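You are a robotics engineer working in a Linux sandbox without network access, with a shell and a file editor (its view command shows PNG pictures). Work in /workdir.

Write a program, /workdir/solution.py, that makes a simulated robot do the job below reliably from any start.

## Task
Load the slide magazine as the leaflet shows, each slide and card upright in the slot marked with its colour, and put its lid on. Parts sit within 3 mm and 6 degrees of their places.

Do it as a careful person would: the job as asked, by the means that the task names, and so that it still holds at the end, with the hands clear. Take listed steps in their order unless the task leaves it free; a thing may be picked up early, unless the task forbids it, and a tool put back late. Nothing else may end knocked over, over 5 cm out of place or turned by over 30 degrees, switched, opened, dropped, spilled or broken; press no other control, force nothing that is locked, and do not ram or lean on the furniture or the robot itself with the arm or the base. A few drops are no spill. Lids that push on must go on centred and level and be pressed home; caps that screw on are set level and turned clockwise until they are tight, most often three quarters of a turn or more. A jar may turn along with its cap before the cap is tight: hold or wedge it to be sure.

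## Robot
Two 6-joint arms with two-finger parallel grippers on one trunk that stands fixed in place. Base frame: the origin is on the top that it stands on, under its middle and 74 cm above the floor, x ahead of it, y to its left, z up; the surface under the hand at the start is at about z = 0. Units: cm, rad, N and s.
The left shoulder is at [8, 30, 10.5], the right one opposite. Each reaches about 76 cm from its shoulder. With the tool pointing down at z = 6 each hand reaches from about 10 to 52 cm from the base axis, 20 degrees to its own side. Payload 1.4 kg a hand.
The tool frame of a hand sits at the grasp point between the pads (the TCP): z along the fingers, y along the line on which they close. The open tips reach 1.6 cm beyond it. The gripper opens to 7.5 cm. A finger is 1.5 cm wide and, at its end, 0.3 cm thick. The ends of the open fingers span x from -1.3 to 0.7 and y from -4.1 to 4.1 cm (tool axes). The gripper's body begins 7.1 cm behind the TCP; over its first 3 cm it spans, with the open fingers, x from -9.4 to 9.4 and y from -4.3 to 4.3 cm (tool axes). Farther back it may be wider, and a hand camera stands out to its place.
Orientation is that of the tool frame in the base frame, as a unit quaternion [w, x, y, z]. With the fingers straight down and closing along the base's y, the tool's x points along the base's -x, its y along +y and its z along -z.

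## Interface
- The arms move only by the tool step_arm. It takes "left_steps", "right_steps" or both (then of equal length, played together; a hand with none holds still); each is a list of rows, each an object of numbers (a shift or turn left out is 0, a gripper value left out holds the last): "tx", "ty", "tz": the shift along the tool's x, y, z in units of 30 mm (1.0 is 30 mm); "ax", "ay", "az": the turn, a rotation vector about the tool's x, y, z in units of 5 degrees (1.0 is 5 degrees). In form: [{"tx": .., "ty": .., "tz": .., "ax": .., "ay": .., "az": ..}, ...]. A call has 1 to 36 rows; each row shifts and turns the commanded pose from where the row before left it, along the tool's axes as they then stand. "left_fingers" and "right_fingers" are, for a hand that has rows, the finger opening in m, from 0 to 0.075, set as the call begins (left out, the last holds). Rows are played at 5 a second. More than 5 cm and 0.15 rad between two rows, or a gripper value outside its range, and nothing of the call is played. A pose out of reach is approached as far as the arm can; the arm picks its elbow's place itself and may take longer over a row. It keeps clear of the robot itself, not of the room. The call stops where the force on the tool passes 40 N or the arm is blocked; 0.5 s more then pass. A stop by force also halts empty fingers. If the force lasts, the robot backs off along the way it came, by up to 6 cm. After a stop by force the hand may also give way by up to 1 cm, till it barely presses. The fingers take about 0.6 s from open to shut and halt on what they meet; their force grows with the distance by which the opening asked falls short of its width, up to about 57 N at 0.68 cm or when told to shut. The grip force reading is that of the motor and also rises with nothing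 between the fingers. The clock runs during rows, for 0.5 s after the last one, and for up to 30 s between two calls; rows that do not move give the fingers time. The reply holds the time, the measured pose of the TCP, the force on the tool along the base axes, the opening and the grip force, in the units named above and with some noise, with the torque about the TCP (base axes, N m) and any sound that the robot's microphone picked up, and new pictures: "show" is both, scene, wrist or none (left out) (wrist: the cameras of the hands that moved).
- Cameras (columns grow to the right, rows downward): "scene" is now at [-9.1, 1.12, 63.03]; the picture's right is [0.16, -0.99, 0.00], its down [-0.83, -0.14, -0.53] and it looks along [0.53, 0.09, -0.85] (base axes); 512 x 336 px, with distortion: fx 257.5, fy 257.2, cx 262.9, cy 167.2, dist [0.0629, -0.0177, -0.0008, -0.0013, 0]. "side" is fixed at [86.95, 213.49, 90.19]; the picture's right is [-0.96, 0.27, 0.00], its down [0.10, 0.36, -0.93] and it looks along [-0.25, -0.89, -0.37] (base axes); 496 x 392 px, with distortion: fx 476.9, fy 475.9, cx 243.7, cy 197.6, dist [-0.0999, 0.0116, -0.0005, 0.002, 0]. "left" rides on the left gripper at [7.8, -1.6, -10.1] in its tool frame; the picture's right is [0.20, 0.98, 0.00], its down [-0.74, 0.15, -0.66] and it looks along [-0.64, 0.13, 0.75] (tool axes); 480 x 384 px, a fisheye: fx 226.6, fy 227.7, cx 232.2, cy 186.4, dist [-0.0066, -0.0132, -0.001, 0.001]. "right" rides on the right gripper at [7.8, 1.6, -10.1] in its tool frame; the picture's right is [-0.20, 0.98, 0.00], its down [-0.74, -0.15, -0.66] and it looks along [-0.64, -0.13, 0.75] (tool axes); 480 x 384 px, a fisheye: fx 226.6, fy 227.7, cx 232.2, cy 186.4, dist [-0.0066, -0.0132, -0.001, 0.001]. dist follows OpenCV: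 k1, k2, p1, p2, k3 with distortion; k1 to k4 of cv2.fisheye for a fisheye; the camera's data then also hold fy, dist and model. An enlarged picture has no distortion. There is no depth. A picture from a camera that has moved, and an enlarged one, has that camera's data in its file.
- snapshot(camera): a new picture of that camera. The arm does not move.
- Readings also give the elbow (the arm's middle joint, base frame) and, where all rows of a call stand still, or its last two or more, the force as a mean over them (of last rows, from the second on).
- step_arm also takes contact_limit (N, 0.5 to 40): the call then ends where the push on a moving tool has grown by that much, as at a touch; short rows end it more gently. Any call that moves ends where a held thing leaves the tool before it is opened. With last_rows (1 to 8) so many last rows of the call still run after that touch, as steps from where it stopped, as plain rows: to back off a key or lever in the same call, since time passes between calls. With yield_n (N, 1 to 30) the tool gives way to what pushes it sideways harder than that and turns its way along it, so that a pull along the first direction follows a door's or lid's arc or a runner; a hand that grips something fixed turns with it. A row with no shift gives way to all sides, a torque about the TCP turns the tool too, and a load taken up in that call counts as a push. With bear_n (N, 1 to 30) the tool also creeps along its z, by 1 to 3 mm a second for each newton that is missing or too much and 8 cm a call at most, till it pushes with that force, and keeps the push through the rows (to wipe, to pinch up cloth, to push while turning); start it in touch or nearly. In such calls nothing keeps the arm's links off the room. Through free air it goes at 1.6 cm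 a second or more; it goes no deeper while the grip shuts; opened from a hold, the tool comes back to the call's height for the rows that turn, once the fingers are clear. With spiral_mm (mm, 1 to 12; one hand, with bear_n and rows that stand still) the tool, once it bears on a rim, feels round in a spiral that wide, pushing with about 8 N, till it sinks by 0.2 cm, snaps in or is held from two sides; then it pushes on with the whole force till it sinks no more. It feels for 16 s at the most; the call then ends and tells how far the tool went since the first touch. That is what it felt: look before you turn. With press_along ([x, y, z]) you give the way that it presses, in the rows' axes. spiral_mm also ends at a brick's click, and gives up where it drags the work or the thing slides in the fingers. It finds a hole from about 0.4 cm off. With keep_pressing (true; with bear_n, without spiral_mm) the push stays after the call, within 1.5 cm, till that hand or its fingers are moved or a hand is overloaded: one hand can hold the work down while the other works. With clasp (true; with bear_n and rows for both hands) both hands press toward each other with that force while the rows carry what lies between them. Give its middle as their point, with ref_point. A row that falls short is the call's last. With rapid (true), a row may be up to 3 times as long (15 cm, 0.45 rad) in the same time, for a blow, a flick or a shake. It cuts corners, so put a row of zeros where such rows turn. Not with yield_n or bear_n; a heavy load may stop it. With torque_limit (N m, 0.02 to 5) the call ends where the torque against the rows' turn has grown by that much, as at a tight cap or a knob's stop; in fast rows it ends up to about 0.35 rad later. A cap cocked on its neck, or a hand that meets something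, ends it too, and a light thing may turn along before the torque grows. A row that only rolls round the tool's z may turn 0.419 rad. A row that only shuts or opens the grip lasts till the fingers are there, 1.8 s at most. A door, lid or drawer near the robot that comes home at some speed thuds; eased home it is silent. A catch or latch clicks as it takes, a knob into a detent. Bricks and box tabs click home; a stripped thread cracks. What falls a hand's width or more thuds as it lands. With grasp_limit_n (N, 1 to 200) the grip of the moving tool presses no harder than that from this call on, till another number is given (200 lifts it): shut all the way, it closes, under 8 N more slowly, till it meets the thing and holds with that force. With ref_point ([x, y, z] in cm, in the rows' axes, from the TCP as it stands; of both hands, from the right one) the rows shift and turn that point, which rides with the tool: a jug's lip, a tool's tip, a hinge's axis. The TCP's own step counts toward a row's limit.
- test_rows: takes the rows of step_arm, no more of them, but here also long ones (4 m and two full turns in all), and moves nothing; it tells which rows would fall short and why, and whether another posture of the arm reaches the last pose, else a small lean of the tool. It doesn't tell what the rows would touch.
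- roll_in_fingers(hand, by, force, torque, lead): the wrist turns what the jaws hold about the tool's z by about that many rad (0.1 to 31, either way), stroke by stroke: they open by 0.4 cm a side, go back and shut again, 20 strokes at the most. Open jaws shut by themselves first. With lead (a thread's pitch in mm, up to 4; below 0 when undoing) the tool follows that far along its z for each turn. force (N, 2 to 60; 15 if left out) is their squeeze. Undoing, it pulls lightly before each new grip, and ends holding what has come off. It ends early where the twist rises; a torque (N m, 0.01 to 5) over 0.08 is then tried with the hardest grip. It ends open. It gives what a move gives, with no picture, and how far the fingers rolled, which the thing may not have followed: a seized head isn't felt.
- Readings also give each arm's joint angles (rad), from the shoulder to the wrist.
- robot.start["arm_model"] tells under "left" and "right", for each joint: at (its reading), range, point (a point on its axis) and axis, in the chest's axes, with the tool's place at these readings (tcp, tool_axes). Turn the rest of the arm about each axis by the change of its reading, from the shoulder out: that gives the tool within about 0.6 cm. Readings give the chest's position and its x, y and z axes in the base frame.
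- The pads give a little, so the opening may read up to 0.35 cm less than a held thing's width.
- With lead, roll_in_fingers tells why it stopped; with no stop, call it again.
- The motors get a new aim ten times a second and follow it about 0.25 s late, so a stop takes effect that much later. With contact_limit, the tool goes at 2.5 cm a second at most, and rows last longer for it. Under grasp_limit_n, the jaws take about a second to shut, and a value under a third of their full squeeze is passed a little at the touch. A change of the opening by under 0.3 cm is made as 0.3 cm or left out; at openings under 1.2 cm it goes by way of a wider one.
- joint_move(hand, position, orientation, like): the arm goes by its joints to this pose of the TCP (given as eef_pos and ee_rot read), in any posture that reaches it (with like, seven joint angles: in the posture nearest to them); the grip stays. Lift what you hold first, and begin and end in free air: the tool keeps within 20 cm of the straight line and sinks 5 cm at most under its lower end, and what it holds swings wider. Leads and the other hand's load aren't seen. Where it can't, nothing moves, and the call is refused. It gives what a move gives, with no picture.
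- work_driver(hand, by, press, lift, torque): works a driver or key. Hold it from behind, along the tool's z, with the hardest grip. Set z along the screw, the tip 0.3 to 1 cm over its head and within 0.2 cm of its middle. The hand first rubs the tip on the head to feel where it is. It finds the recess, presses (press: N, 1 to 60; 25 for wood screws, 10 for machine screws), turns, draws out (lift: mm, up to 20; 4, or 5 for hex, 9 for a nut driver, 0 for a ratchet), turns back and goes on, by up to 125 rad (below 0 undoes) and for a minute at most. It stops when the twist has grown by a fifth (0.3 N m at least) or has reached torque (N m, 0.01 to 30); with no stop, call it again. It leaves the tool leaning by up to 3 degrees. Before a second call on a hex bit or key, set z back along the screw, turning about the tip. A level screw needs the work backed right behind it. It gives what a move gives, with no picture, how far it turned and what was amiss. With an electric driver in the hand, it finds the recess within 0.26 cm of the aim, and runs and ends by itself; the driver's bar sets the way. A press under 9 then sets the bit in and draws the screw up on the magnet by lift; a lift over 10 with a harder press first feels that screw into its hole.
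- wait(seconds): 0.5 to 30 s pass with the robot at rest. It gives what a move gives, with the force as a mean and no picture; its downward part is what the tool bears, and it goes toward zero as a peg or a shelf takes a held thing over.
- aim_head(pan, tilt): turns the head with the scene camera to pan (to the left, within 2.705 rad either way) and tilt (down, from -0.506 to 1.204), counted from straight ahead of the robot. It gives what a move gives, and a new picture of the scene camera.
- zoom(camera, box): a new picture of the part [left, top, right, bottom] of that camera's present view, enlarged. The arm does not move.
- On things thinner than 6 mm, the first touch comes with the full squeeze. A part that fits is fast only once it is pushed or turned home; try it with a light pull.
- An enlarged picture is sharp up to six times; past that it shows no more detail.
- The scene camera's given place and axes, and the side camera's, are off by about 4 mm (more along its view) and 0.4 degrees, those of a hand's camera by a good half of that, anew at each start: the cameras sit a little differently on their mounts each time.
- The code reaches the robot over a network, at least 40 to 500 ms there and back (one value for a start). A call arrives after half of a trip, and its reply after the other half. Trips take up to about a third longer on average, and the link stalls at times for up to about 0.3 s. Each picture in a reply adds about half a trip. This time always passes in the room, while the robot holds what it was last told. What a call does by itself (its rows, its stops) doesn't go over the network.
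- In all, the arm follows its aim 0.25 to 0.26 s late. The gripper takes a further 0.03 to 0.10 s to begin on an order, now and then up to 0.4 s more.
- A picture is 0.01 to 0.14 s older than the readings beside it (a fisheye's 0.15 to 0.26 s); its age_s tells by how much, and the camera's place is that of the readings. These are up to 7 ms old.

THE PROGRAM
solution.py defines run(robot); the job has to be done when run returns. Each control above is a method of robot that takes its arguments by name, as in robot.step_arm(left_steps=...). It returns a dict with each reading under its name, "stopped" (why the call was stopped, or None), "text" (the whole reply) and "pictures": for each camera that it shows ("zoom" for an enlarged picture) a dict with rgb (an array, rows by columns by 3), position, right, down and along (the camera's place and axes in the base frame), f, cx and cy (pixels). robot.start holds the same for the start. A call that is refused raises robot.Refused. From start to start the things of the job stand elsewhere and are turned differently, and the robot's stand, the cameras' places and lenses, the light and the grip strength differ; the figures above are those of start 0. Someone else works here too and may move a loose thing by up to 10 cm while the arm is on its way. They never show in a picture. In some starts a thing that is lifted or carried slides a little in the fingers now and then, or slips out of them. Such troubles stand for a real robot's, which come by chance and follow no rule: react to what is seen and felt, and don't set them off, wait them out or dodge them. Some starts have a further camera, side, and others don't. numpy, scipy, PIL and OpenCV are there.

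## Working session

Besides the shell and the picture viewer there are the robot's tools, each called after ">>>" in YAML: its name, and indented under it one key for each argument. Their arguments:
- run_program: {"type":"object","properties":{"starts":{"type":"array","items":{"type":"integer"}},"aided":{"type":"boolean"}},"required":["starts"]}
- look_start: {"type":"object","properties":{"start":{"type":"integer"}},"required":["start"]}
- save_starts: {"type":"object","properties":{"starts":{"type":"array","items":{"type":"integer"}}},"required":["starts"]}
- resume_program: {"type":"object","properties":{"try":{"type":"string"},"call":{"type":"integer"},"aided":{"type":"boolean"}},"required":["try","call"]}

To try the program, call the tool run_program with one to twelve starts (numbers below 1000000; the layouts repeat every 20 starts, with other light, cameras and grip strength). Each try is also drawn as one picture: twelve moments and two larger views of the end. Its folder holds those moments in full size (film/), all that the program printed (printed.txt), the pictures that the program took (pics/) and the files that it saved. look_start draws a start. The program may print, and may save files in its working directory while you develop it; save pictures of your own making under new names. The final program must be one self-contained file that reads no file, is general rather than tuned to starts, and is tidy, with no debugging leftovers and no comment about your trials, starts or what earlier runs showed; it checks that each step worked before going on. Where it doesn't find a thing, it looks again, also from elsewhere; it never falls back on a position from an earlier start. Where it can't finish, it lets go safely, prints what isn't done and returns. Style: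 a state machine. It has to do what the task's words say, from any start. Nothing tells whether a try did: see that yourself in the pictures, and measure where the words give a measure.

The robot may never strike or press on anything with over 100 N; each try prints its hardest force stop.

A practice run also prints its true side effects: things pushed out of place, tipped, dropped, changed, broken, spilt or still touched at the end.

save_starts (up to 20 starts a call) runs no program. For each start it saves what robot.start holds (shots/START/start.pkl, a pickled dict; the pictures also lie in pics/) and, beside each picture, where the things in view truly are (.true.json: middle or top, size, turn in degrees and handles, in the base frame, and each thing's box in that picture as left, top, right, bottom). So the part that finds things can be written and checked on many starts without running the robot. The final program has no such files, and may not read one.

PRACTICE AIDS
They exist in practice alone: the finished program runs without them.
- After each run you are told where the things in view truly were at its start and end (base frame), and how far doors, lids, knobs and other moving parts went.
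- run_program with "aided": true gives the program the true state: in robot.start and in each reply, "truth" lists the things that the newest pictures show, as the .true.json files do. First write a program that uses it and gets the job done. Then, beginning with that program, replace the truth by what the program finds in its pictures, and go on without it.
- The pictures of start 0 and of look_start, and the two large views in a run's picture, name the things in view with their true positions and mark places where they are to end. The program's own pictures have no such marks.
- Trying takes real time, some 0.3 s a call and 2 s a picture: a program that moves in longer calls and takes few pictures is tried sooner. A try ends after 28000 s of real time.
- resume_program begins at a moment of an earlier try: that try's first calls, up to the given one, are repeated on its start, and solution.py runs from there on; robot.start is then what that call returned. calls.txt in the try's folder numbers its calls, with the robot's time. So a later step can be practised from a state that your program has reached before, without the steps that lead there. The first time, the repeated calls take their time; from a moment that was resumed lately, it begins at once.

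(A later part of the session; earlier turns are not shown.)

```bash
cd /workdir/dev; cat p6_arm.py p7_cell.py
```

```text
# ---------------------------------------------------------------- an arm

FRICTION_LAG = np.array([[-6, -16, -19, -13, -11, -9], [6, 14, 12, 11, 13, 10]]) / 1000
STICK_SLIP = np.array([2.0, 3.0, 3.5, 2.5, 2.5, 2.5]) / 1000
STIFFNESS = np.array([80, 85, 82, 15, 10, 10.0])
SWING, SHOULDER = np.eye(6)[:2]
ROW_UNITS = np.r_[[3.0] * 3, [np.radians(5)] * 3]
ARM_ERRORS = np.diag(np.r_[[0.025, 0.025, 0.025, 0.04, 0.03, 0.03], [0.3] * 3, [0.008] * 3, [3e-4, 3e-4, 1e-3],
                           [0.001, 0.001]] ** 2)
WOBBLE = np.diag(np.array([0.0015, 0.0012, 0.0012, 0.002, 0.002, 0.002]) ** 2)


class Trouble(Exception):
    """A step didn't work."""


class Arm:
    """Moves one arm along joint paths, making up for its friction and for the errors of its readings."""

    def __init__(self, robot, hand, belief):
        self.robot, self.hand, self.belief = robot, hand, belief
        self.chain, self.wide = Chain(robot.start, hand), Picture(robot.start["pictures"][hand])
        self.keys = [(hand, "errors"), (hand, "wobble"), (hand, "fingers")]
        for key, spread in zip(self.keys, (ARM_ERRORS, WOBBLE, spread_of(0.25, 0.3))):
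            belief.renew(key, spread)
        self.lag, self.way, self.held = FRICTION_LAG.copy(), np.zeros(6), None
        self.take(robot.start)
        self.aim, self.in_step, self.tuned = self.read, False, False

    @property
    def doubt(self):
        """About how far off its camera may be, in cm and in degrees."""
        return 0.5 if self.tuned else 2.5

    def find_fingers(self):
        """Learns from a picture at rest how the camera sits on the hand."""
        self.take(self.robot.wait(seconds=1))
        self.wide = Picture(self.robot.snapshot(camera=self.hand)["pictures"][self.hand])
        self.chain.camera = inv(self.chain.forward(self.read)) @ self.wide.T
        sight = self.keys, lambda: inv(self.lens)
        T, _, spread = self.belief.expect(*sight)
        match = Fitter(self.wide, fingers_shape(self.opening), T).find(spread)
        if match.score > 0.5:
            self.belief.learn(*sight, match)

    def take(self, reply):
        self.reply, self.opening = reply, reply[self.hand + "_opening"]
        q = np.array(reply[self.hand + "_joint angles"])[JOINTS]
        off = reply[self.hand + "_eef_pos"] - self.chain.forward(q)[:3, 3]
        self.read = q + np.linalg.pinv(self.chain.jacobian(q)[:3], 0.05) @ off

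    def offsets(self, q):
        """True less read joint angles: fixed errors, sag under the arm's weight, and play in the gears."""
        errors = self.belief[self.keys[0]]
        *joints, (tcp, _) = self.chain.frames(q)
        out = np.zeros(np.shape(q)) + errors[:6] + self.belief[self.keys[1]]
        for j, (p, _) in enumerate(joints):
            out[..., j + 1] += errors[12 + j] * (np.linalg.norm((tcp - p)[..., :2], axis=-1) - (30, 30, 8)[j])
        out[..., [0, 4]] += (errors[15:] - [0.0025, 0.0014]) * self.way[[0, 4]]
        return out

    @property
    def mount(self):
        """The true tool frame, in the one that the chain gives."""
        return self.chain.camera @ twist(self.belief[self.keys[0]][6:12]) @ inv(self.lens)

    @property
    def lens(self):
        """The camera in the true tool frame."""
        return twist(self.belief[self.keys[2]]) @ self.chain.camera

    @property
    def q(self):
        return self.read + self.offsets(self.read)

    @property
    def T(self):
        return self.chain.forward(self.q) @ self.mount

    @property
    def eye(self):
        return self.T @ self.lens

    def solve(self, T):
        """True joint angles for these poses of the tool, and their room to the limits."""
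        q, room = self.chain.inverse(T @ inv(self.mount))
        return q, np.where(room > -0.3, self.room(q), room)

    def room(self, q):
        return self.chain.room(q - self.offsets(q))

    def raised(self, T, least, most):
        """The pose T raised by most, or by as much as the arm can reach."""
        heights = np.arange(max(most, least + 0.1), least, -0.5)
        room = self.solve(np.array([shift(0, 0, height) @ T for height in heights]))[1]
        return shift(0, 0, heights[room > 0.07].max(initial=least)) @ T

    def line(self, *poses, step=0.5):
        """The joint path along straight lines from where the tool is through these poses."""
        out = [self.T]
        for T in poses:
            A, (cm, rad) = out[-1], apart(out[-1], T)
            out += [between(A, T, s) for s in np.linspace(0, 1, 2 + int(max(cm, 25 * rad) / step))[1:]]
        return self.solve(np.array(out))[0]

    def sync(self):
        """Sets the commanded pose, which a stop leaves unknown, to where the arm is."""
        self.aim = np.clip(self.read, self.chain.limits[:, 0] + 0.03, self.chain.limits[:, 1] - 0.03)
        T = self.chain.forward(self.aim)
        quaternion = np.roll(Rotation.from_matrix(T[:3, :3]).as_quat(), 1)
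        self.take(self.robot.joint_move(hand=self.hand, position=T[:3, 3].tolist(), orientation=quaternion.tolist()))
        self.belief.renew(self.keys[1], WOBBLE)
        self.in_step = True

    def rows(self, path, speed):
        """Commanded joint angles, row by row, along a path of true ones."""
        path = np.where(np.ptp(path, axis=0) > 1e-6, path - self.offsets(path), self.read)
        poses = self.chain.forward(path)
        steps = np.array([apart(A, B) for A, B in zip(poses, poses[1:])]) * [1, 27]
        along = np.r_[0, np.cumsum(np.maximum(steps.max(1), 25 * np.abs(np.diff(path, axis=0)).max(1)) + 1e-9)]
        count = int(np.ceil(along[-1] / speed))
        if count > 2:
            paces = np.minimum(1, (np.minimum(np.arange(count + 2), np.arange(count + 2)[::-1]) + 1) / 2.6)
        else:
            paces = np.ones(count)
        at = np.cumsum(paces) / paces.sum() * along[-1]
        wanted = np.stack([np.interp(at, along, path[:, j]) for j in range(6)], 1)
        lag, last, aims = self.aim - self.read, self.read, []
        lag = np.where(np.abs(wanted - last).max(0) < 0.001, np.clip(lag, *0.5 * self.lag), lag)
        for q in wanted:
            change = np.where(np.abs(q - last) < 0.001, 0, q - last)
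            lag = np.where(change > 0, np.maximum(lag, self.lag[1]), lag)
            lag = np.where(change < 0, np.minimum(lag, self.lag[0]), lag)
            lag = np.where(np.abs(q - self.read) > 0.012, np.clip(lag, *self.lag), lag)
            self.way, last = np.clip(self.way + change / 0.003, -1, 1), last + change
            aims.append(last + lag)
        return aims + aims[-1:] * 2

    def play(self, wanted, **options):
        """Sends the rows that take the commanded pose through these joint angles."""
        aims = [self.aim]
        for aim in np.clip(wanted, self.chain.limits[:, 0] + 0.005, self.chain.limits[:, 1] - 0.005):
            cm, rad = apart(self.chain.forward(aims[-1]), self.chain.forward(aim))
            aims += list(np.linspace(aims[-1], aim, 2 + int(max(cm / 4.2, rad / 0.13)))[1:])
        aims = aims[1:]
        for first in range(0, len(aims), 36):
            poses = self.chain.forward(np.array([self.aim, *aims[first:first + 36]]))
            rows = [dict(zip(("tx", "ty", "tz", "ax", "ay", "az"), (untwist(inv(A) @ B) / ROW_UNITS).tolist()))
                    for A, B in zip(poses, poses[1:])]
            self.take(self.robot.step_arm(**{self.hand + "_steps": rows}, **options))
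            self.aim = aims[first:first + 36][-1]
            if self.reply["stopped"]:
                self.aim, self.in_step = self.read, False
                raise Trouble(f"the {self.hand} arm was stopped: {self.reply['stopped']}")

    def follow(self, path, speed=3.0, opening=None, **options):
        """Follows a path of true joint angles at speed cm a row."""
        before = self.read
        if opening is not None:
            options[self.hand + "_fingers"] = opening / 100
        self.play(self.rows(path, speed), **options)
        if np.abs(self.aim - self.read).max() > 0.1:
            self.in_step = False
            raise Trouble(f"the {self.hand} arm is held up")
        moved = self.read - before
        self.belief.renew(self.keys[1], WOBBLE, keep=0.97 * np.exp(-np.abs(moved).max() / 0.4))
        for side, sign in enumerate((-1, 1)):
            surprise = np.clip(self.aim - self.read - self.lag[side], -0.004, 0.004)
            self.lag[side] += 0.3 * surprise * (sign * moved > 0.02) * (self.way == sign)

    def go(self, *poses, speed=1.0, **options):
        self.follow(self.line(*poses), speed, **options)

    def nudge(self, T, point, speed=0.5, **options):
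        """Moves toward the pose T with as few joints as will do, for each one that breaks loose adds an error."""
        q = self.q
        J = self.chain.jacobian(q)
        J[:3] += np.cross(J[3:].T, apply(self.T, point) - self.chain.forward(q)[:3, 3]).T
        J /= np.array([0.08, 0.08, 0.2, 0.02, 0.02, 0.025])[:, None]
        want, choices = J @ (self.solve(T)[0] - q), []
        for used in grid(*[[0, 1]] * 6)[1:]:
            change = np.linalg.lstsq(J * used, want, rcond=None)[0]
            cost = ((J @ change - want) ** 2).sum() + ((J * used * STICK_SLIP) ** 2).sum()
            choices.append((cost + 9 * (self.chain.room(self.read + change) < 0.02), change))
        self.follow(np.linspace(q, q + min(choices, key=lambda o: o[0])[1], 4), speed, **options)

    def lever(self, q, point):
        """How far a point of the tool is from the shoulder, seen from above."""
        return np.hypot(*(apply(self.chain.forward(q) @ self.mount, point) - self.chain.frames(q)[0][0])[:2])

    def dip(self, point, down):
        """Lowers a point of the tool by the shoulder alone: friction holds the other joints, so it keeps its course."""
        self.follow(np.linspace(self.q, self.q + SHOULDER * down / self.lever(self.q, point), 4), 0.3)

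    def stalled(self):
        """Whether the shoulder trails its command by more than friction makes it."""
        return self.aim[1] - self.read[1] > 0.033

    def push(self, force):
        """Bears down with the fingertips, by commanding each joint as far on as it gives under that force."""
        J, tool = self.chain.jacobian(self.read), self.chain.forward(self.read)[:3, 2]
        give = -force * (J[:3] + np.cross(J[3:].T, TIP * tool).T)[2] / 100 / STIFFNESS
        self.play([*np.linspace(self.aim, self.read + give, 4)[1:], self.read + give])
        self.belief.renew(self.keys[1], 4 * WOBBLE)

    def miss(self, T, point):
        """How far the tool is from the pose T, in cm at a point of it; height and tilt count for less."""
        away = turn_of(self.T[:3, :3] @ T[:3, :3].T)
        return np.linalg.norm(np.r_[(apply(self.T, point) - apply(T, point)) * [1, 1, 0.35], 2.5 * away])

    def settle(self, T, point, within, tries=5):
        for _ in range(tries):
            if self.miss(T, point) > within:
                self.nudge(T, point)

    def grip(self, opening, rows=3, **options):
        self.play([self.aim] * rows, **{self.hand + "_fingers": opening / 100}, **options)

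    def let_go(self, opening):
        self.held = None
        self.grip(min(opening, 7.5))

    def faces(self, T):
        """Whether the place T lies well within the view of the hand's camera."""
        x, y, z = (inv(self.eye) @ T)[:3, 3]
        return np.hypot(x / 1.4, y) < z

    def picture(self, points=None):
        """A picture of the hand's camera: enlarged to show these points, or else the whole view."""
        if points is None:
            picture = Picture(self.robot.snapshot(camera=self.hand)["pictures"][self.hand])
        else:
            box = self.wide.frame(apply(inv(self.eye), points))
            picture = Picture(self.robot.zoom(camera=self.hand, box=box)["pictures"]["zoom"])
        read = self.chain.inverse(picture.T @ inv(self.chain.camera))[0]
        if np.abs(read - self.read).max() < 0.05:
            self.read = read
        return picture

    def boxes(self):
        """What of the hand may hide things from its camera."""
        T, gap = self.T, self.opening / 2
        boxes = [Box.spanning((x, side * gap * (gap > 0.3), z), (0.75, side * (gap + thick), -7)) for side in (-1, 1)
                 for x, thick, z in ((-0.6, 0.3, 1.5), (-1.4, 0.5, 0.3), (-2.6, 0.8, -1.3), (-4.5, 1.5, -3.2))]
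        return [box.at(T) for box in boxes + [Box.spanning((-9.4, -4.3, -11), (1.4, 4.3, -6.6))]]

    def balls(self, q, opening=None):
        """Centres and radii of the balls that fill the arm: with what it holds, or else at the given opening."""
        hand = self.chain.hand_balls(self.opening if opening is None else opening)
        if self.held and opening is None:
            filling = self.held.shape.filling()
            hand = np.vstack([hand, np.c_[apply(self.held.local, filling[:, :3]), filling[:, 3]]])
        return self.chain.balls(q, np.c_[apply(self.mount, hand[:, :3]), hand[:, 3]])


class Head:
    """The scene camera."""

    keys, doubt = ["head"], 0.4

    def __init__(self, robot, belief):
        self.robot, self.belief = robot, belief
        self.wide = Picture(robot.start["pictures"]["scene"])
        belief.renew("head", spread_of([0.4, 0.4, 0.7], 0.4))

    @property
    def eye(self):
        return self.wide.T @ twist(self.belief["head"])

    def aim(self, pan, tilt):
        reply = self.robot.aim_head(pan=float(np.clip(pan, -2.6, 2.6)), tilt=float(np.clip(tilt, 0, 1.2)))
        self.wide = Picture(reply["pictures"]["scene"])
        self.belief.loosen("head", spread_of(0.02, 0.05))

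    def faces(self, T):
        """It can turn to any place below it."""
        return T[2, 3] < self.eye[2, 3]

    def picture(self, points=None):
        """The whole view as the head turned, or one enlarged to show these points; it turns to them if it has to."""
        if points is None:
            return self.wide
        if not self.wide.inside(self.wide.project(points), 8).all():
            x, y, z = points.mean(0) - self.eye[:3, 3]
            self.aim(np.arctan2(y, x), np.arctan2(-z, np.hypot(x, y)))
        box = self.wide.frame(apply(inv(self.eye), points))
        return Picture(self.robot.zoom(camera="scene", box=box)["pictures"]["zoom"])

# ---------------------------------------------------------------- the work place

STANDING = spread_of([1.2, 1.2, 0.01], [0.03, 0.03, 6])
JOSTLED = spread_of([0.08, 0.08, 0], [0, 0, 0.4])
IN_GROOVE = carried(spread_of([0.16, 0.03, 0.02], [0.7, 0.3, 0.4]), shift(0, 0, 2))
CRUISE = 7.8
PARKED, LOOKOUT = np.array([[0.0, -0.45, 1.35, 0.9, np.pi / 2, 0.0], [0.0, -0.2, 1.6, 1.42, np.pi / 2, 0.0]])
POST = [Box.spanning((-5.2, -5.2, 0), (5.2, 5.2, 5.5)), Box(pose(turn([0, -0.2, 0]), (-6, 0, 32)), (2.6, 2.6, 33))]


class Cell:
    """The robot and the things round it: looking at them, and moving between them."""

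    def __init__(self, robot):
        self.robot, self.belief, self.things, self.leaflet = robot, Belief(), [], None
        self.head, self.overview = Head(robot, self.belief), None
        self.arms = [Arm(robot, hand, self.belief) for hand in ("left", "right")]

    def other(self, arm):
        return self.arms[1 - self.arms.index(arm)]

    def hiding(self, viewer, shown):
        """The boxes, in the camera's frame, that may hide the things to be shown."""
        boxes = [box for thing in self.things if thing not in shown for box in thing.boxes()]
        if viewer is self.head:
            balls = [ball for arm in self.arms for ball in zip(*arm.balls(arm.q))]
            boxes += [Box(shift(*centre), [0.8 * radius] * 3) for centre, radius in balls if radius > 2]
        else:
            boxes += viewer.boxes()
        back = inv(viewer.eye)
        return [box.at(back).grown(-0.02) for box in boxes]

    def outline(self, thing):
        """The shape to look for, and the things in it; a rack counts with its slides."""
        slides = [other for other in self.things if other.holder is thing and thing.name == "rack"]
        return loaded(thing.shape, [(s.name, s.local) for s in slides]) if slides else thing.shape, [thing] + slides

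    def see(self, viewer, picture, thing, least, doubt=None):
        """Learns from a picture where a thing is, which may have moved within doubt; tells whether it was there."""
        sight = viewer.keys + thing.keys, lambda: inv(viewer.eye) @ thing.T
        (T, _, spread), (shape, shown) = self.belief.expect(*sight), self.outline(thing)
        fitter = Fitter(picture, shape, T, self.hiding(viewer, shown))
        match = fitter.find(spread)
        away = untwist(inv(T) @ match.T)
        unlikely = away @ np.linalg.solve(spread, away) > 30
        if doubt is not None:
            moved = fitter.find(spread + doubt)
            if moved.score > max(least, match.score - 0.03) and moved.merit > match.merit + (-0.05 if unlikely else 0.07):
                if apart(T, moved.T)[0] > 4 * max(1, viewer.doubt):
                    return False
                self.belief.loosen(thing, 2 * doubt)
                match = moved
        if match.score > least:
            self.belief.learn(*sight, match)
        return match.score > least

    def on_table(self, points):
        """Whether the first view of the table showed its top at these points."""
        uv = self.overview.project(points * [1, 1, 0])
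        shades = self.overview.sample(uv) / self.overview.cast() / TOP
        return self.overview.inside(uv).all() and (np.ptp(shades, axis=1) < 0.22 * shades.mean(1)).all()

    def obstacles(self, arm, things):
        boxes = POST + [Box(shift(*other.chain.foot), (4.2, 4.2, 7)) for other in self.arms]
        boxes += [box for thing in things if thing.holder is not arm for box in thing.boxes()]
        if self.leaflet:
            wall = Box.spanning((-90, 33, 0), (90, 60, 120)).at(self.leaflet.T)
            boxes += [box.grown(0.8) for box in self.leaflet.boxes()] + [wall]
        return boxes

    def clearance(self, arm, q, things=(), floor=0.0, opening=None, alone=False):
        """The least gap (cm) round the arm at these joint angles; the upper arm's foot is left out."""
        centres, radii = arm.balls(q, opening)
        own, own_radii = centres[..., :5, :], radii[:5]
        centres, radii = centres[..., 2:, :], radii[2:]
        gaps = centres[..., 2] - floor
        low, high = centres.reshape(-1, 3).min(0) - 9, centres.reshape(-1, 3).max(0) + 9
        for box in self.obstacles(arm, things):
            corners = box.corners()
            if (corners.max(0) > low).all() and (corners.min(0) < high).all():
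                gaps = np.minimum(gaps, box.distance(centres))
        other = self.other(arm)
        for centre, radius in zip(*[part[:18] for part in other.balls(PARKED if alone else other.q)]):
            gaps = np.minimum(gaps, np.linalg.norm(centres - centre, axis=-1) - radius - 3)
        inner = np.linalg.norm(centres[..., 11:, None, :] - own[..., None, :, :], axis=-1) - own_radii - 2.2
        gaps[..., 11:] = np.minimum(gaps[..., 11:], inner.min(-1))
        return (gaps - radii).min(-1)

    def free(self, arm, T):
        q, room = arm.solve(T)
        return room > 0.05 and self.clearance(arm, q, self.things) > 0.3

    def route(self, arm, goal, opening):
        """A short joint path to the goal that keeps, where it can, above all that stands on the table."""
        start, random = arm.q, np.random.default_rng(0)

        def gaps(path):
            return np.array([25 * arm.room(path), self.clearance(arm, path, self.things, opening=opening),
                             self.clearance(arm, path, floor=CRUISE, opening=opening)])

        def judge(vias):
            way = np.array([start, *vias, goal])
            path = np.vstack([np.linspace(a, b, 2 + int(np.abs(b - a).max() / 0.05))[:-1] for a, b in zip(way, way[1:])]
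                             + [goal])
            away = np.abs(path[:, None] - [start, goal]).max(-1)
            wanted = np.minimum(1.2, (ends[:, None] - 0.3 + np.multiply.outer([5, 6, 3], away)).min(-1))
            lack = np.maximum(wanted - gaps(path), 0).max(1)
            return lack @ [5, 5, 1] + 2 * np.linalg.norm(np.diff(way, axis=0), axis=1).sum(), lack, vias, path

        ends = gaps(np.array([start, goal]))
        cost, lack, vias, path = judge(np.linspace(start, goal, 5)[[1, 3]])
        for attempt in range(400):
            if not lack.any():
                break
            aside = random.normal(size=6) * [0.2, 0.4, 0.5, 0.6, 0.4, 0.2] - np.array([0, 0.5, 0, 0.2, 0, 0]) * (attempt % 2)
            trial = judge(vias + np.outer(random.choice([0, 1, 1], 2), aside) * random.uniform(0.2, 1) ** 2)
            if trial[0] < cost:
                cost, lack, vias, path = trial
        if lack[:2].max() > 0.6 or ends[:2, 1].min() < -0.5:
            raise Trouble(f"the {arm.hand} arm finds no free way")
        return path

    def travel(self, arm, goal, opening=None):
        if not arm.in_step:
            arm.sync()
        arm.follow(self.route(arm, goal, opening), opening=opening)

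    def park(self, *arms):
        for arm in arms:
            if np.abs(PARKED - arm.q).max() > 0.2:
                self.travel(arm, PARKED)

    def lookouts(self):
        """Brings one camera after another to a view of the table."""
        for pan in (0, 0.7, -0.7):
            self.head.aim(pan, 1.0)
            yield self.head
        for arm in self.arms:
            for swing in (-0.9, 0, 0.9):
                if self.clearance(arm, LOOKOUT + swing * SWING, self.things) > 3:
                    self.travel(arm, LOOKOUT + swing * SWING)
                    yield arm
            self.park(arm)

    def vacant(self, viewer, points, things):
        """Whether these points lie outside the things and aren't hidden by an arm."""
        return np.all([seen(apply(inv(viewer.eye), points), self.hiding(viewer, self.things))]
                      + [thing.boxes()[0].distance(points) > 2 for thing in things], axis=0)

    def seek(self, name, shape, avoid, margin=3.3, yaw=6):
        """Looks for a thing from one place after another, and gives its pose."""
        for viewer in self.lookouts():
            picture, eye, leads = viewer.picture(), viewer.eye, []
            spread = spread_of([1.5, 1.5, viewer.doubt], [viewer.doubt, viewer.doubt, yaw])
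            for T in sweep(picture, eye, shape, lambda points: self.vacant(viewer, points, avoid), 6, margin):
                match = Fitter(picture, shape, inv(eye) @ T).find(spread, keep=1, tries=1000)
                leads.append((match.merit, levelled(eye @ match.T)))
            for _, T in sorted(leads, key=lambda lead: -lead[0])[:3]:
                if not viewer.faces(T):
                    continue
                close = viewer.picture(apply(T, shape.corners() * 1.15))
                ways = [Fitter(close, shape, inv(viewer.eye) @ T @ F).find(spread) for F in (np.eye(4), HALF_TURN)]
                best = max(ways, key=lambda m: m.merit)
                if best.score > 0.45 and best.colour > 0.4:
                    T = levelled(viewer.eye @ best.T)
                    self.park(*self.arms)
                    return T
        raise Trouble(f"the {name} isn't in sight")
```

```bash
cd /workdir/dev; cat p8_plan.py p9_job.py
```

```text
# ---------------------------------------------------------------- parts, grips and plans

PADS = shift(0, 0, 1)
TILTS = np.radians(np.arange(-45, 76, 5))


class Grip:
    """A way to hold a part: the fingertips reach down to the level low, tilted about the line that they close on."""

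    def __init__(self, yaw, tilt, along, low, width, opening, force, cost):
        R = turn([0, tilt, 0]) @ np.diag([1.0, -1, -1])
        self.T = flat(0, 0, yaw) @ pose(R, (along, 0, low + 0.65 * abs(np.sin(tilt))) - R @ (0.08, 0, TIP))
        self.width, self.opening, self.force, self.cost = width, opening, force, cost + (tilt - 0.2) ** 2

    def spread(self, cm, degrees):
        """The spread of a held part's pose that goes with this spread between the pads."""
        return carried(spread_of(cm, degrees), inv(self.T @ PADS))


def families(yaw, *rest):
    """Two families of grips, with the camera on either side; those of one family differ only in their tilt."""
    return [[Grip(yaw + side, tilt, *rest) for tilt in TILTS] for side in (0, np.pi)]


class Part(Thing):
    """A thing that goes to its seat on the magazine. Heights are those of its foot above the seat."""

    def __init__(self, *thing):
        super().__init__(*thing)
        self.status, self.failed, self.origin = "waiting", [], None

    @property
    def title(self):
        return self.name if self.name in ("lid", "card") else self.name + " slide"

    def surroundings(self, margin):
        return apply(self.T, self.shape.boxes[0].grown(margin).corners())

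    def rise(self, T):
        """How far it has to be lifted from the pose T to pass over everything."""
        return CRUISE + 0.4 - apply(T, self.shape.corners())[:, 2].min()


class Slide(Part):
    foot, clear, mouth, free, aside = np.array([0, 0, -SLIDE[2]]), 3.7, 2.0, 1.0, -0.6
    seating_force, seated = 3, carried(spread_of([0.06, 0.03, 0.03], [1.2, 0.5, 0.5]), shift(0, 0, 1.6))

    def __init__(self, belief, k, *place):
        super().__init__(belief, ORDER[k], slide_shape(ORDER[k]), *place)
        self.seat = slot(k)

    def sequels(self, way, ways):
        """The ways in which it can be taken on from the table: it only stands between fingers on its faces."""
        return [way] if way.grips[0].width < 1 else []

    def grips(self):
        """By its faces or its edges; among the others in the magazine only by its faces, with the fingers close."""
        if self.holder and self.holder.name == "magazine":
            return families(0, 0, 1.4, 0.3, 1.3, 30, 0)
        force, cost = (3, 6) if self.name == "card" else (15, 3)
        return (families(0, 0, 1.4, 0.3, 2.4, 30, 0) + families(0, 1.5, 1.4, 0.3, 2.4, 30, 0.4)
                + families(np.pi / 2, 0, 1.3, 5.0, 7.0, force, cost))


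class Lid(Part):
    foot, clear, mouth, free, aside, seat = np.zeros(3), 5.6, 1.4, 0.45, 0.0, LID_SEAT
    seating_force, seated = 25, spread_of([0.04, 0.04, 0.3], [1.5, 2, 0.4])

    def sequels(self, way, ways):
        return ways

    def grips(self):
        return families(np.pi / 2, 0, 5.85, 1.2, 4.0, 50, 0) + families(0, 0, 5.85, 5.0, 7.5, 50, 0.6)


class Plan:
    """An arm takes a part by a grip to a seat, in the frame of a base or else on the table; then another plan may follow."""

    def __init__(self, arm, part, grip, base, seat, cost):
        self.arm, self.part, self.grip, self.base, self.seat = arm, part, grip, base, seat
        self.cost, self.then, self.tries, self.taps = cost, None, 0, 0

    def taking(self, height=0.0):
        return shift(0, 0, height) @ self.part.T @ self.grip.T

    def placing(self, height=0.0, aside=0.0):
        held = inv(self.part.local) if self.part.holder is self.arm else self.grip.T
        return (self.base.T if self.base else np.eye(4)) @ shift(0, aside, height) @ self.seat @ held

    def foot(self):
        """The held part's foot, in the tool frame."""
        return apply(self.part.local, self.part.foot)

    def offset(self):
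        """Where the held part's foot is from its place, along the seat's axes."""
        return apply(inv(self.placing() @ self.part.local) @ self.part.T, self.part.foot) - self.part.foot

    def hover(self):
        """The tool's pose from which a dip takes the part's foot through the mouth of its seat."""
        arm = self.arm
        q = arm.solve(self.placing(self.part.mouth))[0]
        return arm.chain.forward(q - SHOULDER * max(0.018, 0.5 / arm.lever(q, self.foot()))) @ arm.mount

    def lower(self, goal):
        """Lowers the held part to this height in a few dips, unless the arm stalls."""
        arm, mouth = self.arm, self.part.mouth
        lever = arm.lever(arm.q, self.foot())
        for _ in range(5):
            height = self.offset()[2]
            if height < goal + 0.25:
                break
            if height > mouth or lever > 28:
                arm.dip(self.foot(), height - max(goal, min(mouth - 0.01 * lever, height - 0.02 * lever)))
            else:
                arm.nudge(self.placing(max(goal, height - 0.5)), self.foot(), 0.15)
            if arm.stalled():
                break

    def leave(self):
        """From now on the part is taken to stand in its seat."""
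        self.part.put(self.seat, self.part.seated, self.base)
        self.part.status = "placed"

    def holds(self):
        return abs(self.arm.opening + 0.03 - 0.98 * self.grip.width) < 0.17 + 0.03 * self.grip.width


class Way:
    """What it costs one arm to handle a part with each grip of a family."""

    def __init__(self, cell, part, arm, grips):
        self.cell, self.part, self.arm, self.grips = cell, part, arm, grips
        self.others = [thing for thing in cell.things if thing is not part]
        self.seats, magazine = (part.seat, part.seat @ HALF_TURN), cell.magazine.T
        far = max(0, np.linalg.norm(magazine[:3, 3] - arm.chain.foot) - 40) / 10
        self.seating = np.array([self.effort(magazine @ seat, (part.free + 0.5, part.clear), grips[0].width)
                                 for seat in self.seats]) + far + 0.5 * (not arm.tuned)

    def effort(self, T, heights, opening):
        """How hard it is to hold the part at these heights over the pose T, and to lift it over everything."""
        held = np.array([grip.T for grip in self.grips])
        q, room = self.arm.solve(np.array([shift(0, 0, height) @ T @ held for height in (*heights, self.part.rise(T))]))
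        gap, reached = np.full(room.shape, -1.0), room > 0
        if reached.any():
            gap[reached] = self.cell.clearance(self.arm, q[reached], self.others, opening=opening, alone=True)
        barred = (room < 0.02) | (gap < -0.4) if self.arm.held else (room < 0.06) | (gap < 0)
        cost = np.where(barred, np.inf, 0.05 / np.maximum(room, 0.01) + 0.3 / np.maximum(gap + 0.2, 0.05))
        return cost[:-1].max(0) + np.minimum(0.3 * cost[-1], 1.5)

    def taking(self, T):
        failed = [plan.grip.T for plan in self.part.failed if plan.arm is self.arm]
        costs = [grip.cost + 0.5 * sum(apart(grip.T, other)[1] < 0.2 for other in failed) for grip in self.grips]
        return self.effort(T, (0, 3.0), self.grips[0].opening) + costs

    def holding(self, plan):
        """No cost for the grip that a plan has the part in, and no way to the others."""
        return np.array([0 if plan.arm is self.arm and np.allclose(grip.T, plan.grip.T) else np.inf for grip in self.grips])

    def onward(self, costs):
        """The best plan to the part's seat, where each grip has cost this much so far."""
        total = self.seating + costs
        seat, grip = np.unravel_index(total.argmin(), total.shape)
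        return Plan(self.arm, self.part, self.grips[grip], self.cell.magazine, self.seats[seat], total.min())

    def stopovers(self, costs):
        """Plans that stand the part on the bare table, in easy reach."""
        chain, boxes = self.arm.chain, self.cell.obstacles(self.arm, self.others)
        half = self.part.shape.boxes[0].half[:2] + 2
        footprint = grid(*np.outer(half, np.linspace(-1, 1, 5)), [0])
        for reach, swing, yaw in grid([24, 30, 36, 42], chain.side * np.arange(-0.8, 1.1, 0.2), np.arange(8) * np.pi / 4):
            spot = flat(*apply(flat(*chain.foot[:2], swing), (reach, 0, 0))[:2], swing + yaw, -self.part.foot[2])
            points = apply(spot, footprint) * [1, 1, 0]
            if all(box.distance(points).min() > 1 for box in boxes) and self.cell.on_table(points):
                total = costs + self.taking(spot)
                if total.min() < np.inf:
                    yield Plan(self.arm, self.part, self.grips[total.argmin()], None, spot, total.min())


def best_plan(cell, part, plan=None, final=True):
    """The best plan for a part, from where it stands or from the grip of a plan; if not final, just to the table."""
    ways = [Way(cell, part, arm, grips) for arm in cell.arms for grips in part.grips()]
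    starts = {way: way.holding(plan) if plan else way.taking(part.T) for way in ways}
    plans = [way.onward(starts[way]) for way in ways if final]
    if all(plan.cost == np.inf for plan in plans):
        for way in ways:
            sequels = [sequel for sequel in part.sequels(way, ways) if sequel.seating.min() < np.inf]
            for stop in way.stopovers(starts[way]) if starts[way].min() < np.inf and (sequels or not final) else ():
                if final:
                    stop.then = min((sequel.onward(sequel.taking(stop.seat)) for sequel in sequels), key=lambda p: p.cost)
                    stop.cost += stop.then.cost
                plans.append(stop)
    plans = [plan for plan in plans if plan.cost < np.inf]
    if not plans:
        raise Trouble(f"the {part.title} can't be brought to its place")
    return min(plans, key=lambda plan: plan.cost)

# ---------------------------------------------------------------- the job

ASKEW = spread_of([0.15, 0.2, 0.6], [0, 5, 0])
LEANING = carried(spread_of([0.1, 0.15, 0.02], [5, 0.2, 2]), shift(0, 0, SLIDE[2]))
MOST_TROUBLES = 20


class Job(Cell):
    """Each state does one step, checks it, and returns the next state."""

    def __init__(self, robot):
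        super().__init__(robot)
        self.magazine, self.lid, self.racks, self.parts, self.plan, self.troubles = None, None, [], [], None, 0

    def run(self):
        state = self.start
        while state:
            try:
                state = state()
            except (Trouble, self.robot.Refused) as trouble:
                print("Trouble:", trouble)
                self.troubles += 1
                for arm in self.arms:
                    arm.in_step &= isinstance(trouble, Trouble)
                state = self.recover if self.troubles < MOST_TROUBLES + 3 else self.report

    # ---- looks

    def see_magazine(self, arm):
        self.belief.loosen(self.magazine, JOSTLED)
        picture = arm.picture(apply(self.magazine.T, grid([-5.2, 5.2], [-7, 7], [DECK])))
        if not self.see(arm, picture, self.magazine, 0.42, STANDING):
            raise Trouble("the magazine isn't where it was")

    def see_held(self):
        plan, arm, part = self.plan, self.plan.arm, self.plan.part
        if not plan.holds():
            raise Trouble(f"the {part.title} has left the fingers")
        picture = arm.picture(part.surroundings(0.9))
        return self.see(arm, picture, part, 0.45, plan.grip.spread([0.35, 0, 0.35], [0, 5, 0]))

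    def see_part(self, margin):
        """Looks at the part to be taken, and at what it stands in; tells how far from its known place it was."""
        arm, part = self.plan.arm, self.plan.part
        base, before = part.holder or part, inv(arm.T) @ part.T
        self.belief.loosen(base, JOSTLED)
        picture = arm.picture(part.surroundings(margin))
        there = self.see(arm, picture, base, 0.35, STANDING)
        if part.holder:
            there = self.see(arm, picture, part, 0.45 if there else 0.6)
        if not there:
            raise Trouble(f"the {part.title} isn't where it was")
        return apart(before, inv(arm.T) @ part.T)[0]

    def find(self, kind, name, shape, **options):
        self.things.append(kind(self.belief, name, shape, self.seek(name, shape, self.things, **options), STANDING))
        return self.things[-1]

    # ---- states

    def start(self):
        for arm in self.arms:
            arm.find_fingers()
        return self.survey

    def survey(self):
        """Finds the things on the table."""
        self.things, full = [], loaded(rack_shape(), [("slide", seat) for seat in SEATS])
        self.park(*self.arms)
        self.head.aim(0, 1.0)
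        self.overview = self.head.wide
        self.leaflet = self.find(Thing, "leaflet", leaflet_shape(), margin=0)
        self.magazine = self.find(Thing, "magazine", magazine_shape())
        self.racks = [self.find(Thing, "rack", full) for _ in range(2)]
        self.lid = self.find(Lid, "lid", lid_shape(), yaw=25)
        self.things.remove(self.leaflet)
        return self.identify

    def identify(self):
        """Tells the slides apart by their colours, from one place after another while two might be mixed up."""
        misfits = {(rack, k): [] for rack in self.racks for k in range(len(SEATS))}
        for viewer in self.lookouts():
            for rack in [rack for rack in self.racks if viewer.faces(rack.T)]:
                picture = viewer.picture(apply(rack.T, 1.15 * rack.shape.corners()))
                if self.see(viewer, picture, rack, 0.4):
                    for k, seat in enumerate(SEATS):
                        misfits[rack, k] += colour_misfits(picture, inv(viewer.eye) @ rack.T @ seat, self.hiding(viewer, []))
            order, lead = sort_by_colour(misfits.values())
            if lead > 0.15:
                break
        if lead < 0.03:
            raise Trouble("the slides can't be told apart")
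        places = [(SEATS[k], IN_GROOVE, rack) for rack, k in misfits]
        slides = [Slide(self.belief, k, *places[i]) for k, i in enumerate(order)]
        self.things, self.parts = self.things + slides, slides + [self.lid]
        for rack in self.racks:
            rack.shape = rack_shape()
        return self.choose

    def choose(self):
        """Plans for the next part in the leaflet's order."""
        part = next((part for part in self.parts if part.status != "done"), None)
        held = any(arm.held for arm in self.arms)
        if not held and (not part or part.status == "lost" or self.troubles >= MOST_TROUBLES):
            return self.finish
        if part.status == "placed":
            return self.inspect
        self.plan = best_plan(self, part, self.plan if held else None, self.troubles < MOST_TROUBLES)
        self.park(self.other(self.plan.arm))
        return self.carry if held else self.approach if self.plan.arm.tuned else self.tune

    def tune(self):
        """Learns the errors of an arm's readings from views of the magazine."""
        plan = self.plan.then or self.plan
        for height, aside in ((7.5, -3), (6, 2)):
            self.travel(plan.arm, plan.arm.solve(plan.arm.raised(plan.placing(0, aside), 4, height))[0], plan.grip.opening)
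            self.see_magazine(plan.arm)
        self.plan.arm.tuned = True
        return self.choose

    def approach(self):
        plan, arm = self.plan, self.plan.arm
        self.travel(arm, arm.solve(plan.taking(3.3))[0], plan.grip.opening)
        if self.see_part(4.0) > 1.5:
            return self.choose
        arm.go(plan.taking(1.6), plan.taking())
        return self.grasp

    def grasp(self):
        plan, arm, part, grip = self.plan, self.plan.arm, self.plan.part, self.plan.grip
        if self.see_part(1.8) > 1.0:
            raise Trouble(f"the {part.title} has moved")
        arm.settle(plan.taking(), (0, 0, TIP), 0.15, 3)
        arm.grip(0, 6, grasp_limit_n=grip.force)
        if not plan.holds():
            raise Trouble(f"the fingers missed the {part.title}")
        off = untwist(inv(arm.T @ PADS) @ plan.taking() @ PADS) * [1, 0, 1, 0, 1, 0]
        part.origin = part.local, IN_GROOVE if part.holder else STANDING, part.holder
        part.put(PADS @ twist(off) @ inv(grip.T @ PADS), grip.spread([0.1, 0.01, 0.08], [0.3, 0.8, 0.3]), arm)
        arm.held = part
        arm.go(shift(0, 0, 2) @ arm.T, arm.raised(arm.T, 2.5, part.rise(part.T)), speed=1.5)
        self.see_held()
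        return self.carry

    def carry(self):
        plan, arm, part = self.plan, self.plan.arm, self.plan.part
        over = plan.placing(0, part.aside)
        self.travel(arm, arm.solve(arm.raised(over, part.clear, part.rise(over @ part.local)))[0])
        self.see_held()
        if not plan.base:
            return self.set_down
        before = inv(arm.T) @ self.magazine.T
        self.see_magazine(arm)
        return self.choose if apart(before, inv(arm.T) @ self.magazine.T)[0] > 1.5 else self.align

    def align(self):
        plan, arm, part = self.plan, self.plan.arm, self.plan.part
        arm.go(plan.placing(part.clear, part.aside), plan.hover())
        self.see_held()
        self.see_magazine(arm)
        arm.settle(plan.hover(), plan.foot(), 0.1)
        return self.insert

    def insert(self):
        """Lowers the part into the mouth of its seat; where it catches, lifts it for a fresh look."""
        plan, arm, part = self.plan, self.plan.arm, self.plan.part
        plan.lower(part.free)
        self.see_held()
        self.see_magazine(arm)
        _, aside, height = plan.offset()
        if height < part.free + 0.45 and abs(aside) < 0.35:
            return self.press if part is self.lid else self.release
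        plan.tries += 1
        if plan.tries == 4:
            raise Trouble(f"the {part.title} doesn't go in")
        arm.go(shift(0, 0, part.clear - height) @ arm.T)
        return self.align

    def press(self):
        for force in (4, 10, 18, 25, 10, 0):
            self.plan.arm.push(force)
        return self.release

    def release(self):
        plan, arm = self.plan, self.plan.arm
        arm.let_go(plan.grip.width + 0.6)
        plan.leave()
        arm.go(shift(0, 0, 2.8) @ arm.T, speed=1.5)
        return self.inspect

    def inspect(self):
        """Checks, from where the camera sees it aslant, that the part stands in its seat."""
        plan, arm, part = self.plan, self.plan.arm, self.plan.part
        above = plan.placing(2.8 + part.free)
        side = np.sign((inv(part.T) @ above @ arm.lens)[1, 3]) * part.T[:3, 1]
        views = [shift(*aside * side) @ above for aside in (3, -6, 6, 0)]
        for view in [view for view in views if self.free(arm, view)] or [arm.T]:
            self.travel(arm, arm.solve(view)[0], plan.grip.width + 0.6)
            self.see_magazine(arm)
            if self.see(arm, arm.picture(part.surroundings(0.9)), part, 0.5, ASKEW):
                along, aside, height = (inv(plan.seat) @ part.local)[:3, 3]
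                if max(abs(along), abs(aside), height) < 0.35:
                    part.status = "done"
                    return self.choose
                if max(abs(along), abs(aside)) < 0.5 and plan.taps < 2:
                    return self.tap
                part.status = "waiting"
                raise Trouble(f"the {part.title} stands beside its seat")
        part.status = "lost"
        raise Trouble(f"the {part.title} isn't in its seat")

    def tap(self):
        """Pushes a part that stands too high down with the shut fingertips."""
        plan, arm, part = self.plan, self.plan.arm, self.plan.part
        plan.taps += 1
        top = apply(part.T, part.shape.corners()[:, 2].max() * UP)
        R = plan.placing()[:3, :3]
        over = pose(R, top + 1.2 * UP - TIP * R[:, 2])
        arm.go(shift(0, 0, 1) @ over, over, opening=0)
        arm.dip((0, 0, TIP), 1.2 + (inv(plan.seat) @ part.local)[2, 3])
        arm.push(part.seating_force)
        arm.go(shift(0, 0, 2.5) @ arm.T)
        plan.leave()
        return self.inspect

    def set_down(self):
        """Stands the part on the table; a slide stays between the fingers while the hand tilts to its next grip."""
        plan, arm, part = self.plan, self.plan.arm, self.plan.part
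        arm.go(plan.placing(3), plan.placing(1.2))
        plan.lower(-0.4)
        self.see_held()
        T = levelled(part.T, -part.foot[2])
        arm.let_go(plan.grip.width + 0.6)
        part.put(T, JOSTLED + LEANING * (part is not self.lid))
        if plan.then and part is not self.lid:
            self.plan = plan.then
            arm.go(self.plan.taking())
            return self.grasp
        arm.go(shift(0, 0, 3) @ arm.T)
        return self.choose

    def recover(self):
        """Lifts the hand off the work and clears the view."""
        if not self.plan:
            return self.survey if self.troubles < 3 else self.report
        plan, arm, part = self.plan, self.plan.arm, self.plan.part
        if not arm.in_step:
            arm.sync()
        if arm.held and not plan.holds():
            arm.held = None
            if plan.base and np.linalg.norm(plan.offset()[:2]) < 2:
                plan.leave()
            else:
                part.put(*part.origin)
        if part.status == "waiting" and not arm.held:
            part.failed.append(plan)
            self.belief.loosen(part, 4 * IN_GROOVE)
        if not arm.held and arm.opening < plan.grip.width + 0.4:
            arm.let_go(plan.grip.width + 0.6)
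        lowest = apply(part.T, part.foot)[2] if arm.held else arm.T[2, 3] - TIP
        if lowest < CRUISE:
            arm.go(arm.raised(arm.T, 1, CRUISE + 1 - lowest))
        self.park(*self.arms)
        return self.search

    def search(self):
        """Checks the things that stand on the table, and finds those again that have been moved."""
        for thing in self.things:
            shape = self.outline(thing)[0]
            if not thing.holder and not self.see(self.head, self.head.picture(apply(thing.T, 1.2 * shape.corners())),
                                                 thing, 0.4, STANDING):
                others = [other for other in self.things if not other.holder and other is not thing]
                thing.put(self.seek(thing.name, shape, others, yaw=15), STANDING)
        return self.choose

    def finish(self):
        self.park(*self.arms)
        return self.report

    def report(self):
        missing = [part.title for part in self.parts if part.status != "done"] if self.parts else ["all the parts"]
        print("Not in place: " + ", ".join(missing) if missing else "The magazine is loaded and its lid is on.")


def run(robot):
    Job(robot).run()
```

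>>> resume_program:
  try: "024_start1615"
  call: 347
  aided: true

```text
start 1615: the program ran to its end; ended at 698 s after 39 calls; force stops 0; side effects: none; picture: runs/029_start1615/film.png
truly, at the start (base frame, cm): slide magazine middle [39.7, 16.4, 1.9], turned -142.0 degrees; index card middle [10.8, -9.5, 3.8], turned -123.0 degrees; yellow slide middle [19.5, 4.0, 3.3], turned -123.0 degrees; blue slide middle [15.1, -2.8, 3.3], turned -123.0 degrees; white slide middle [22.9, -3.0, 4.5], turned -123.0 degrees; red slide middle [61.9, 42.8, 4.5], turned -121.0 degrees; teal slide middle [27.2, 3.8, 4.5], turned -123.0 degrees; black slide middle [23.8, 10.7, 3.3], turned -123.0 degrees; index card middle [54.2, 42.7, 3.8], turned -121.0 degrees; orange slide middle [58.3, 49.6, 3.3], turned -121.0 degrees; purple slide middle [18.5, -9.7, 4.5], turned -123.0 degrees; green slide middle [50.0, 35.9, 3.3], turned -121.0 degrees; pink slide middle [53.6, 29.1, 4.5], turned -121.0 degrees; grey slide middle [57.8, 35.9, 4.5], turned -121.0 degrees; brown slide middle [45.9, 29.0, 3.3], turned -121.0 degrees; magazine lid middle [31.9, -12.4, 3.6], turned -150.0 degrees
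truly, at the end (base frame, cm): slide magazine middle [39.7, 16.4, 1.9], turned -142.0 degrees; index card middle [40.4, 15.5, 4.6], turned 38.0 degrees; yellow slide middle [37.4, 19.3, 4.1], turned 38.0 degrees; blue slide middle [37.8, 18.6, 4.1], turned 38.0 degrees; white slide middle [38.3, 18.0, 4.1], turned 38.0 degrees; red slide middle [38.9, 17.4, 4.1], turned -142.0 degrees; teal slide middle [39.4, 16.8, 4.1], turned 38.0 degrees; black slide middle [39.8, 16.1, 4.1], turned 38.0 degrees; index card middle [36.9, 19.9, 4.6], turned -141.0 degrees; orange slide middle [40.8, 14.9, 4.1], turned -142.0 degrees; purple slide middle [41.3, 14.2, 4.1], turned 38.0 degrees; green slide middle [41.8, 13.6, 4.1], turned -142.0 degrees; pink slide middle [42.3, 13.0, 4.1], turned -142.0 degrees; grey slide middle [42.8, 12.3, 4.1], turned -141.0 degrees; brown slide middle [43.4, 11.8, 4.1], turned -141.0 degrees; magazine lid middle [40.2, 15.8, 6.2], turned -142.0 degrees
The magazine is loaded and its lid is on.
```

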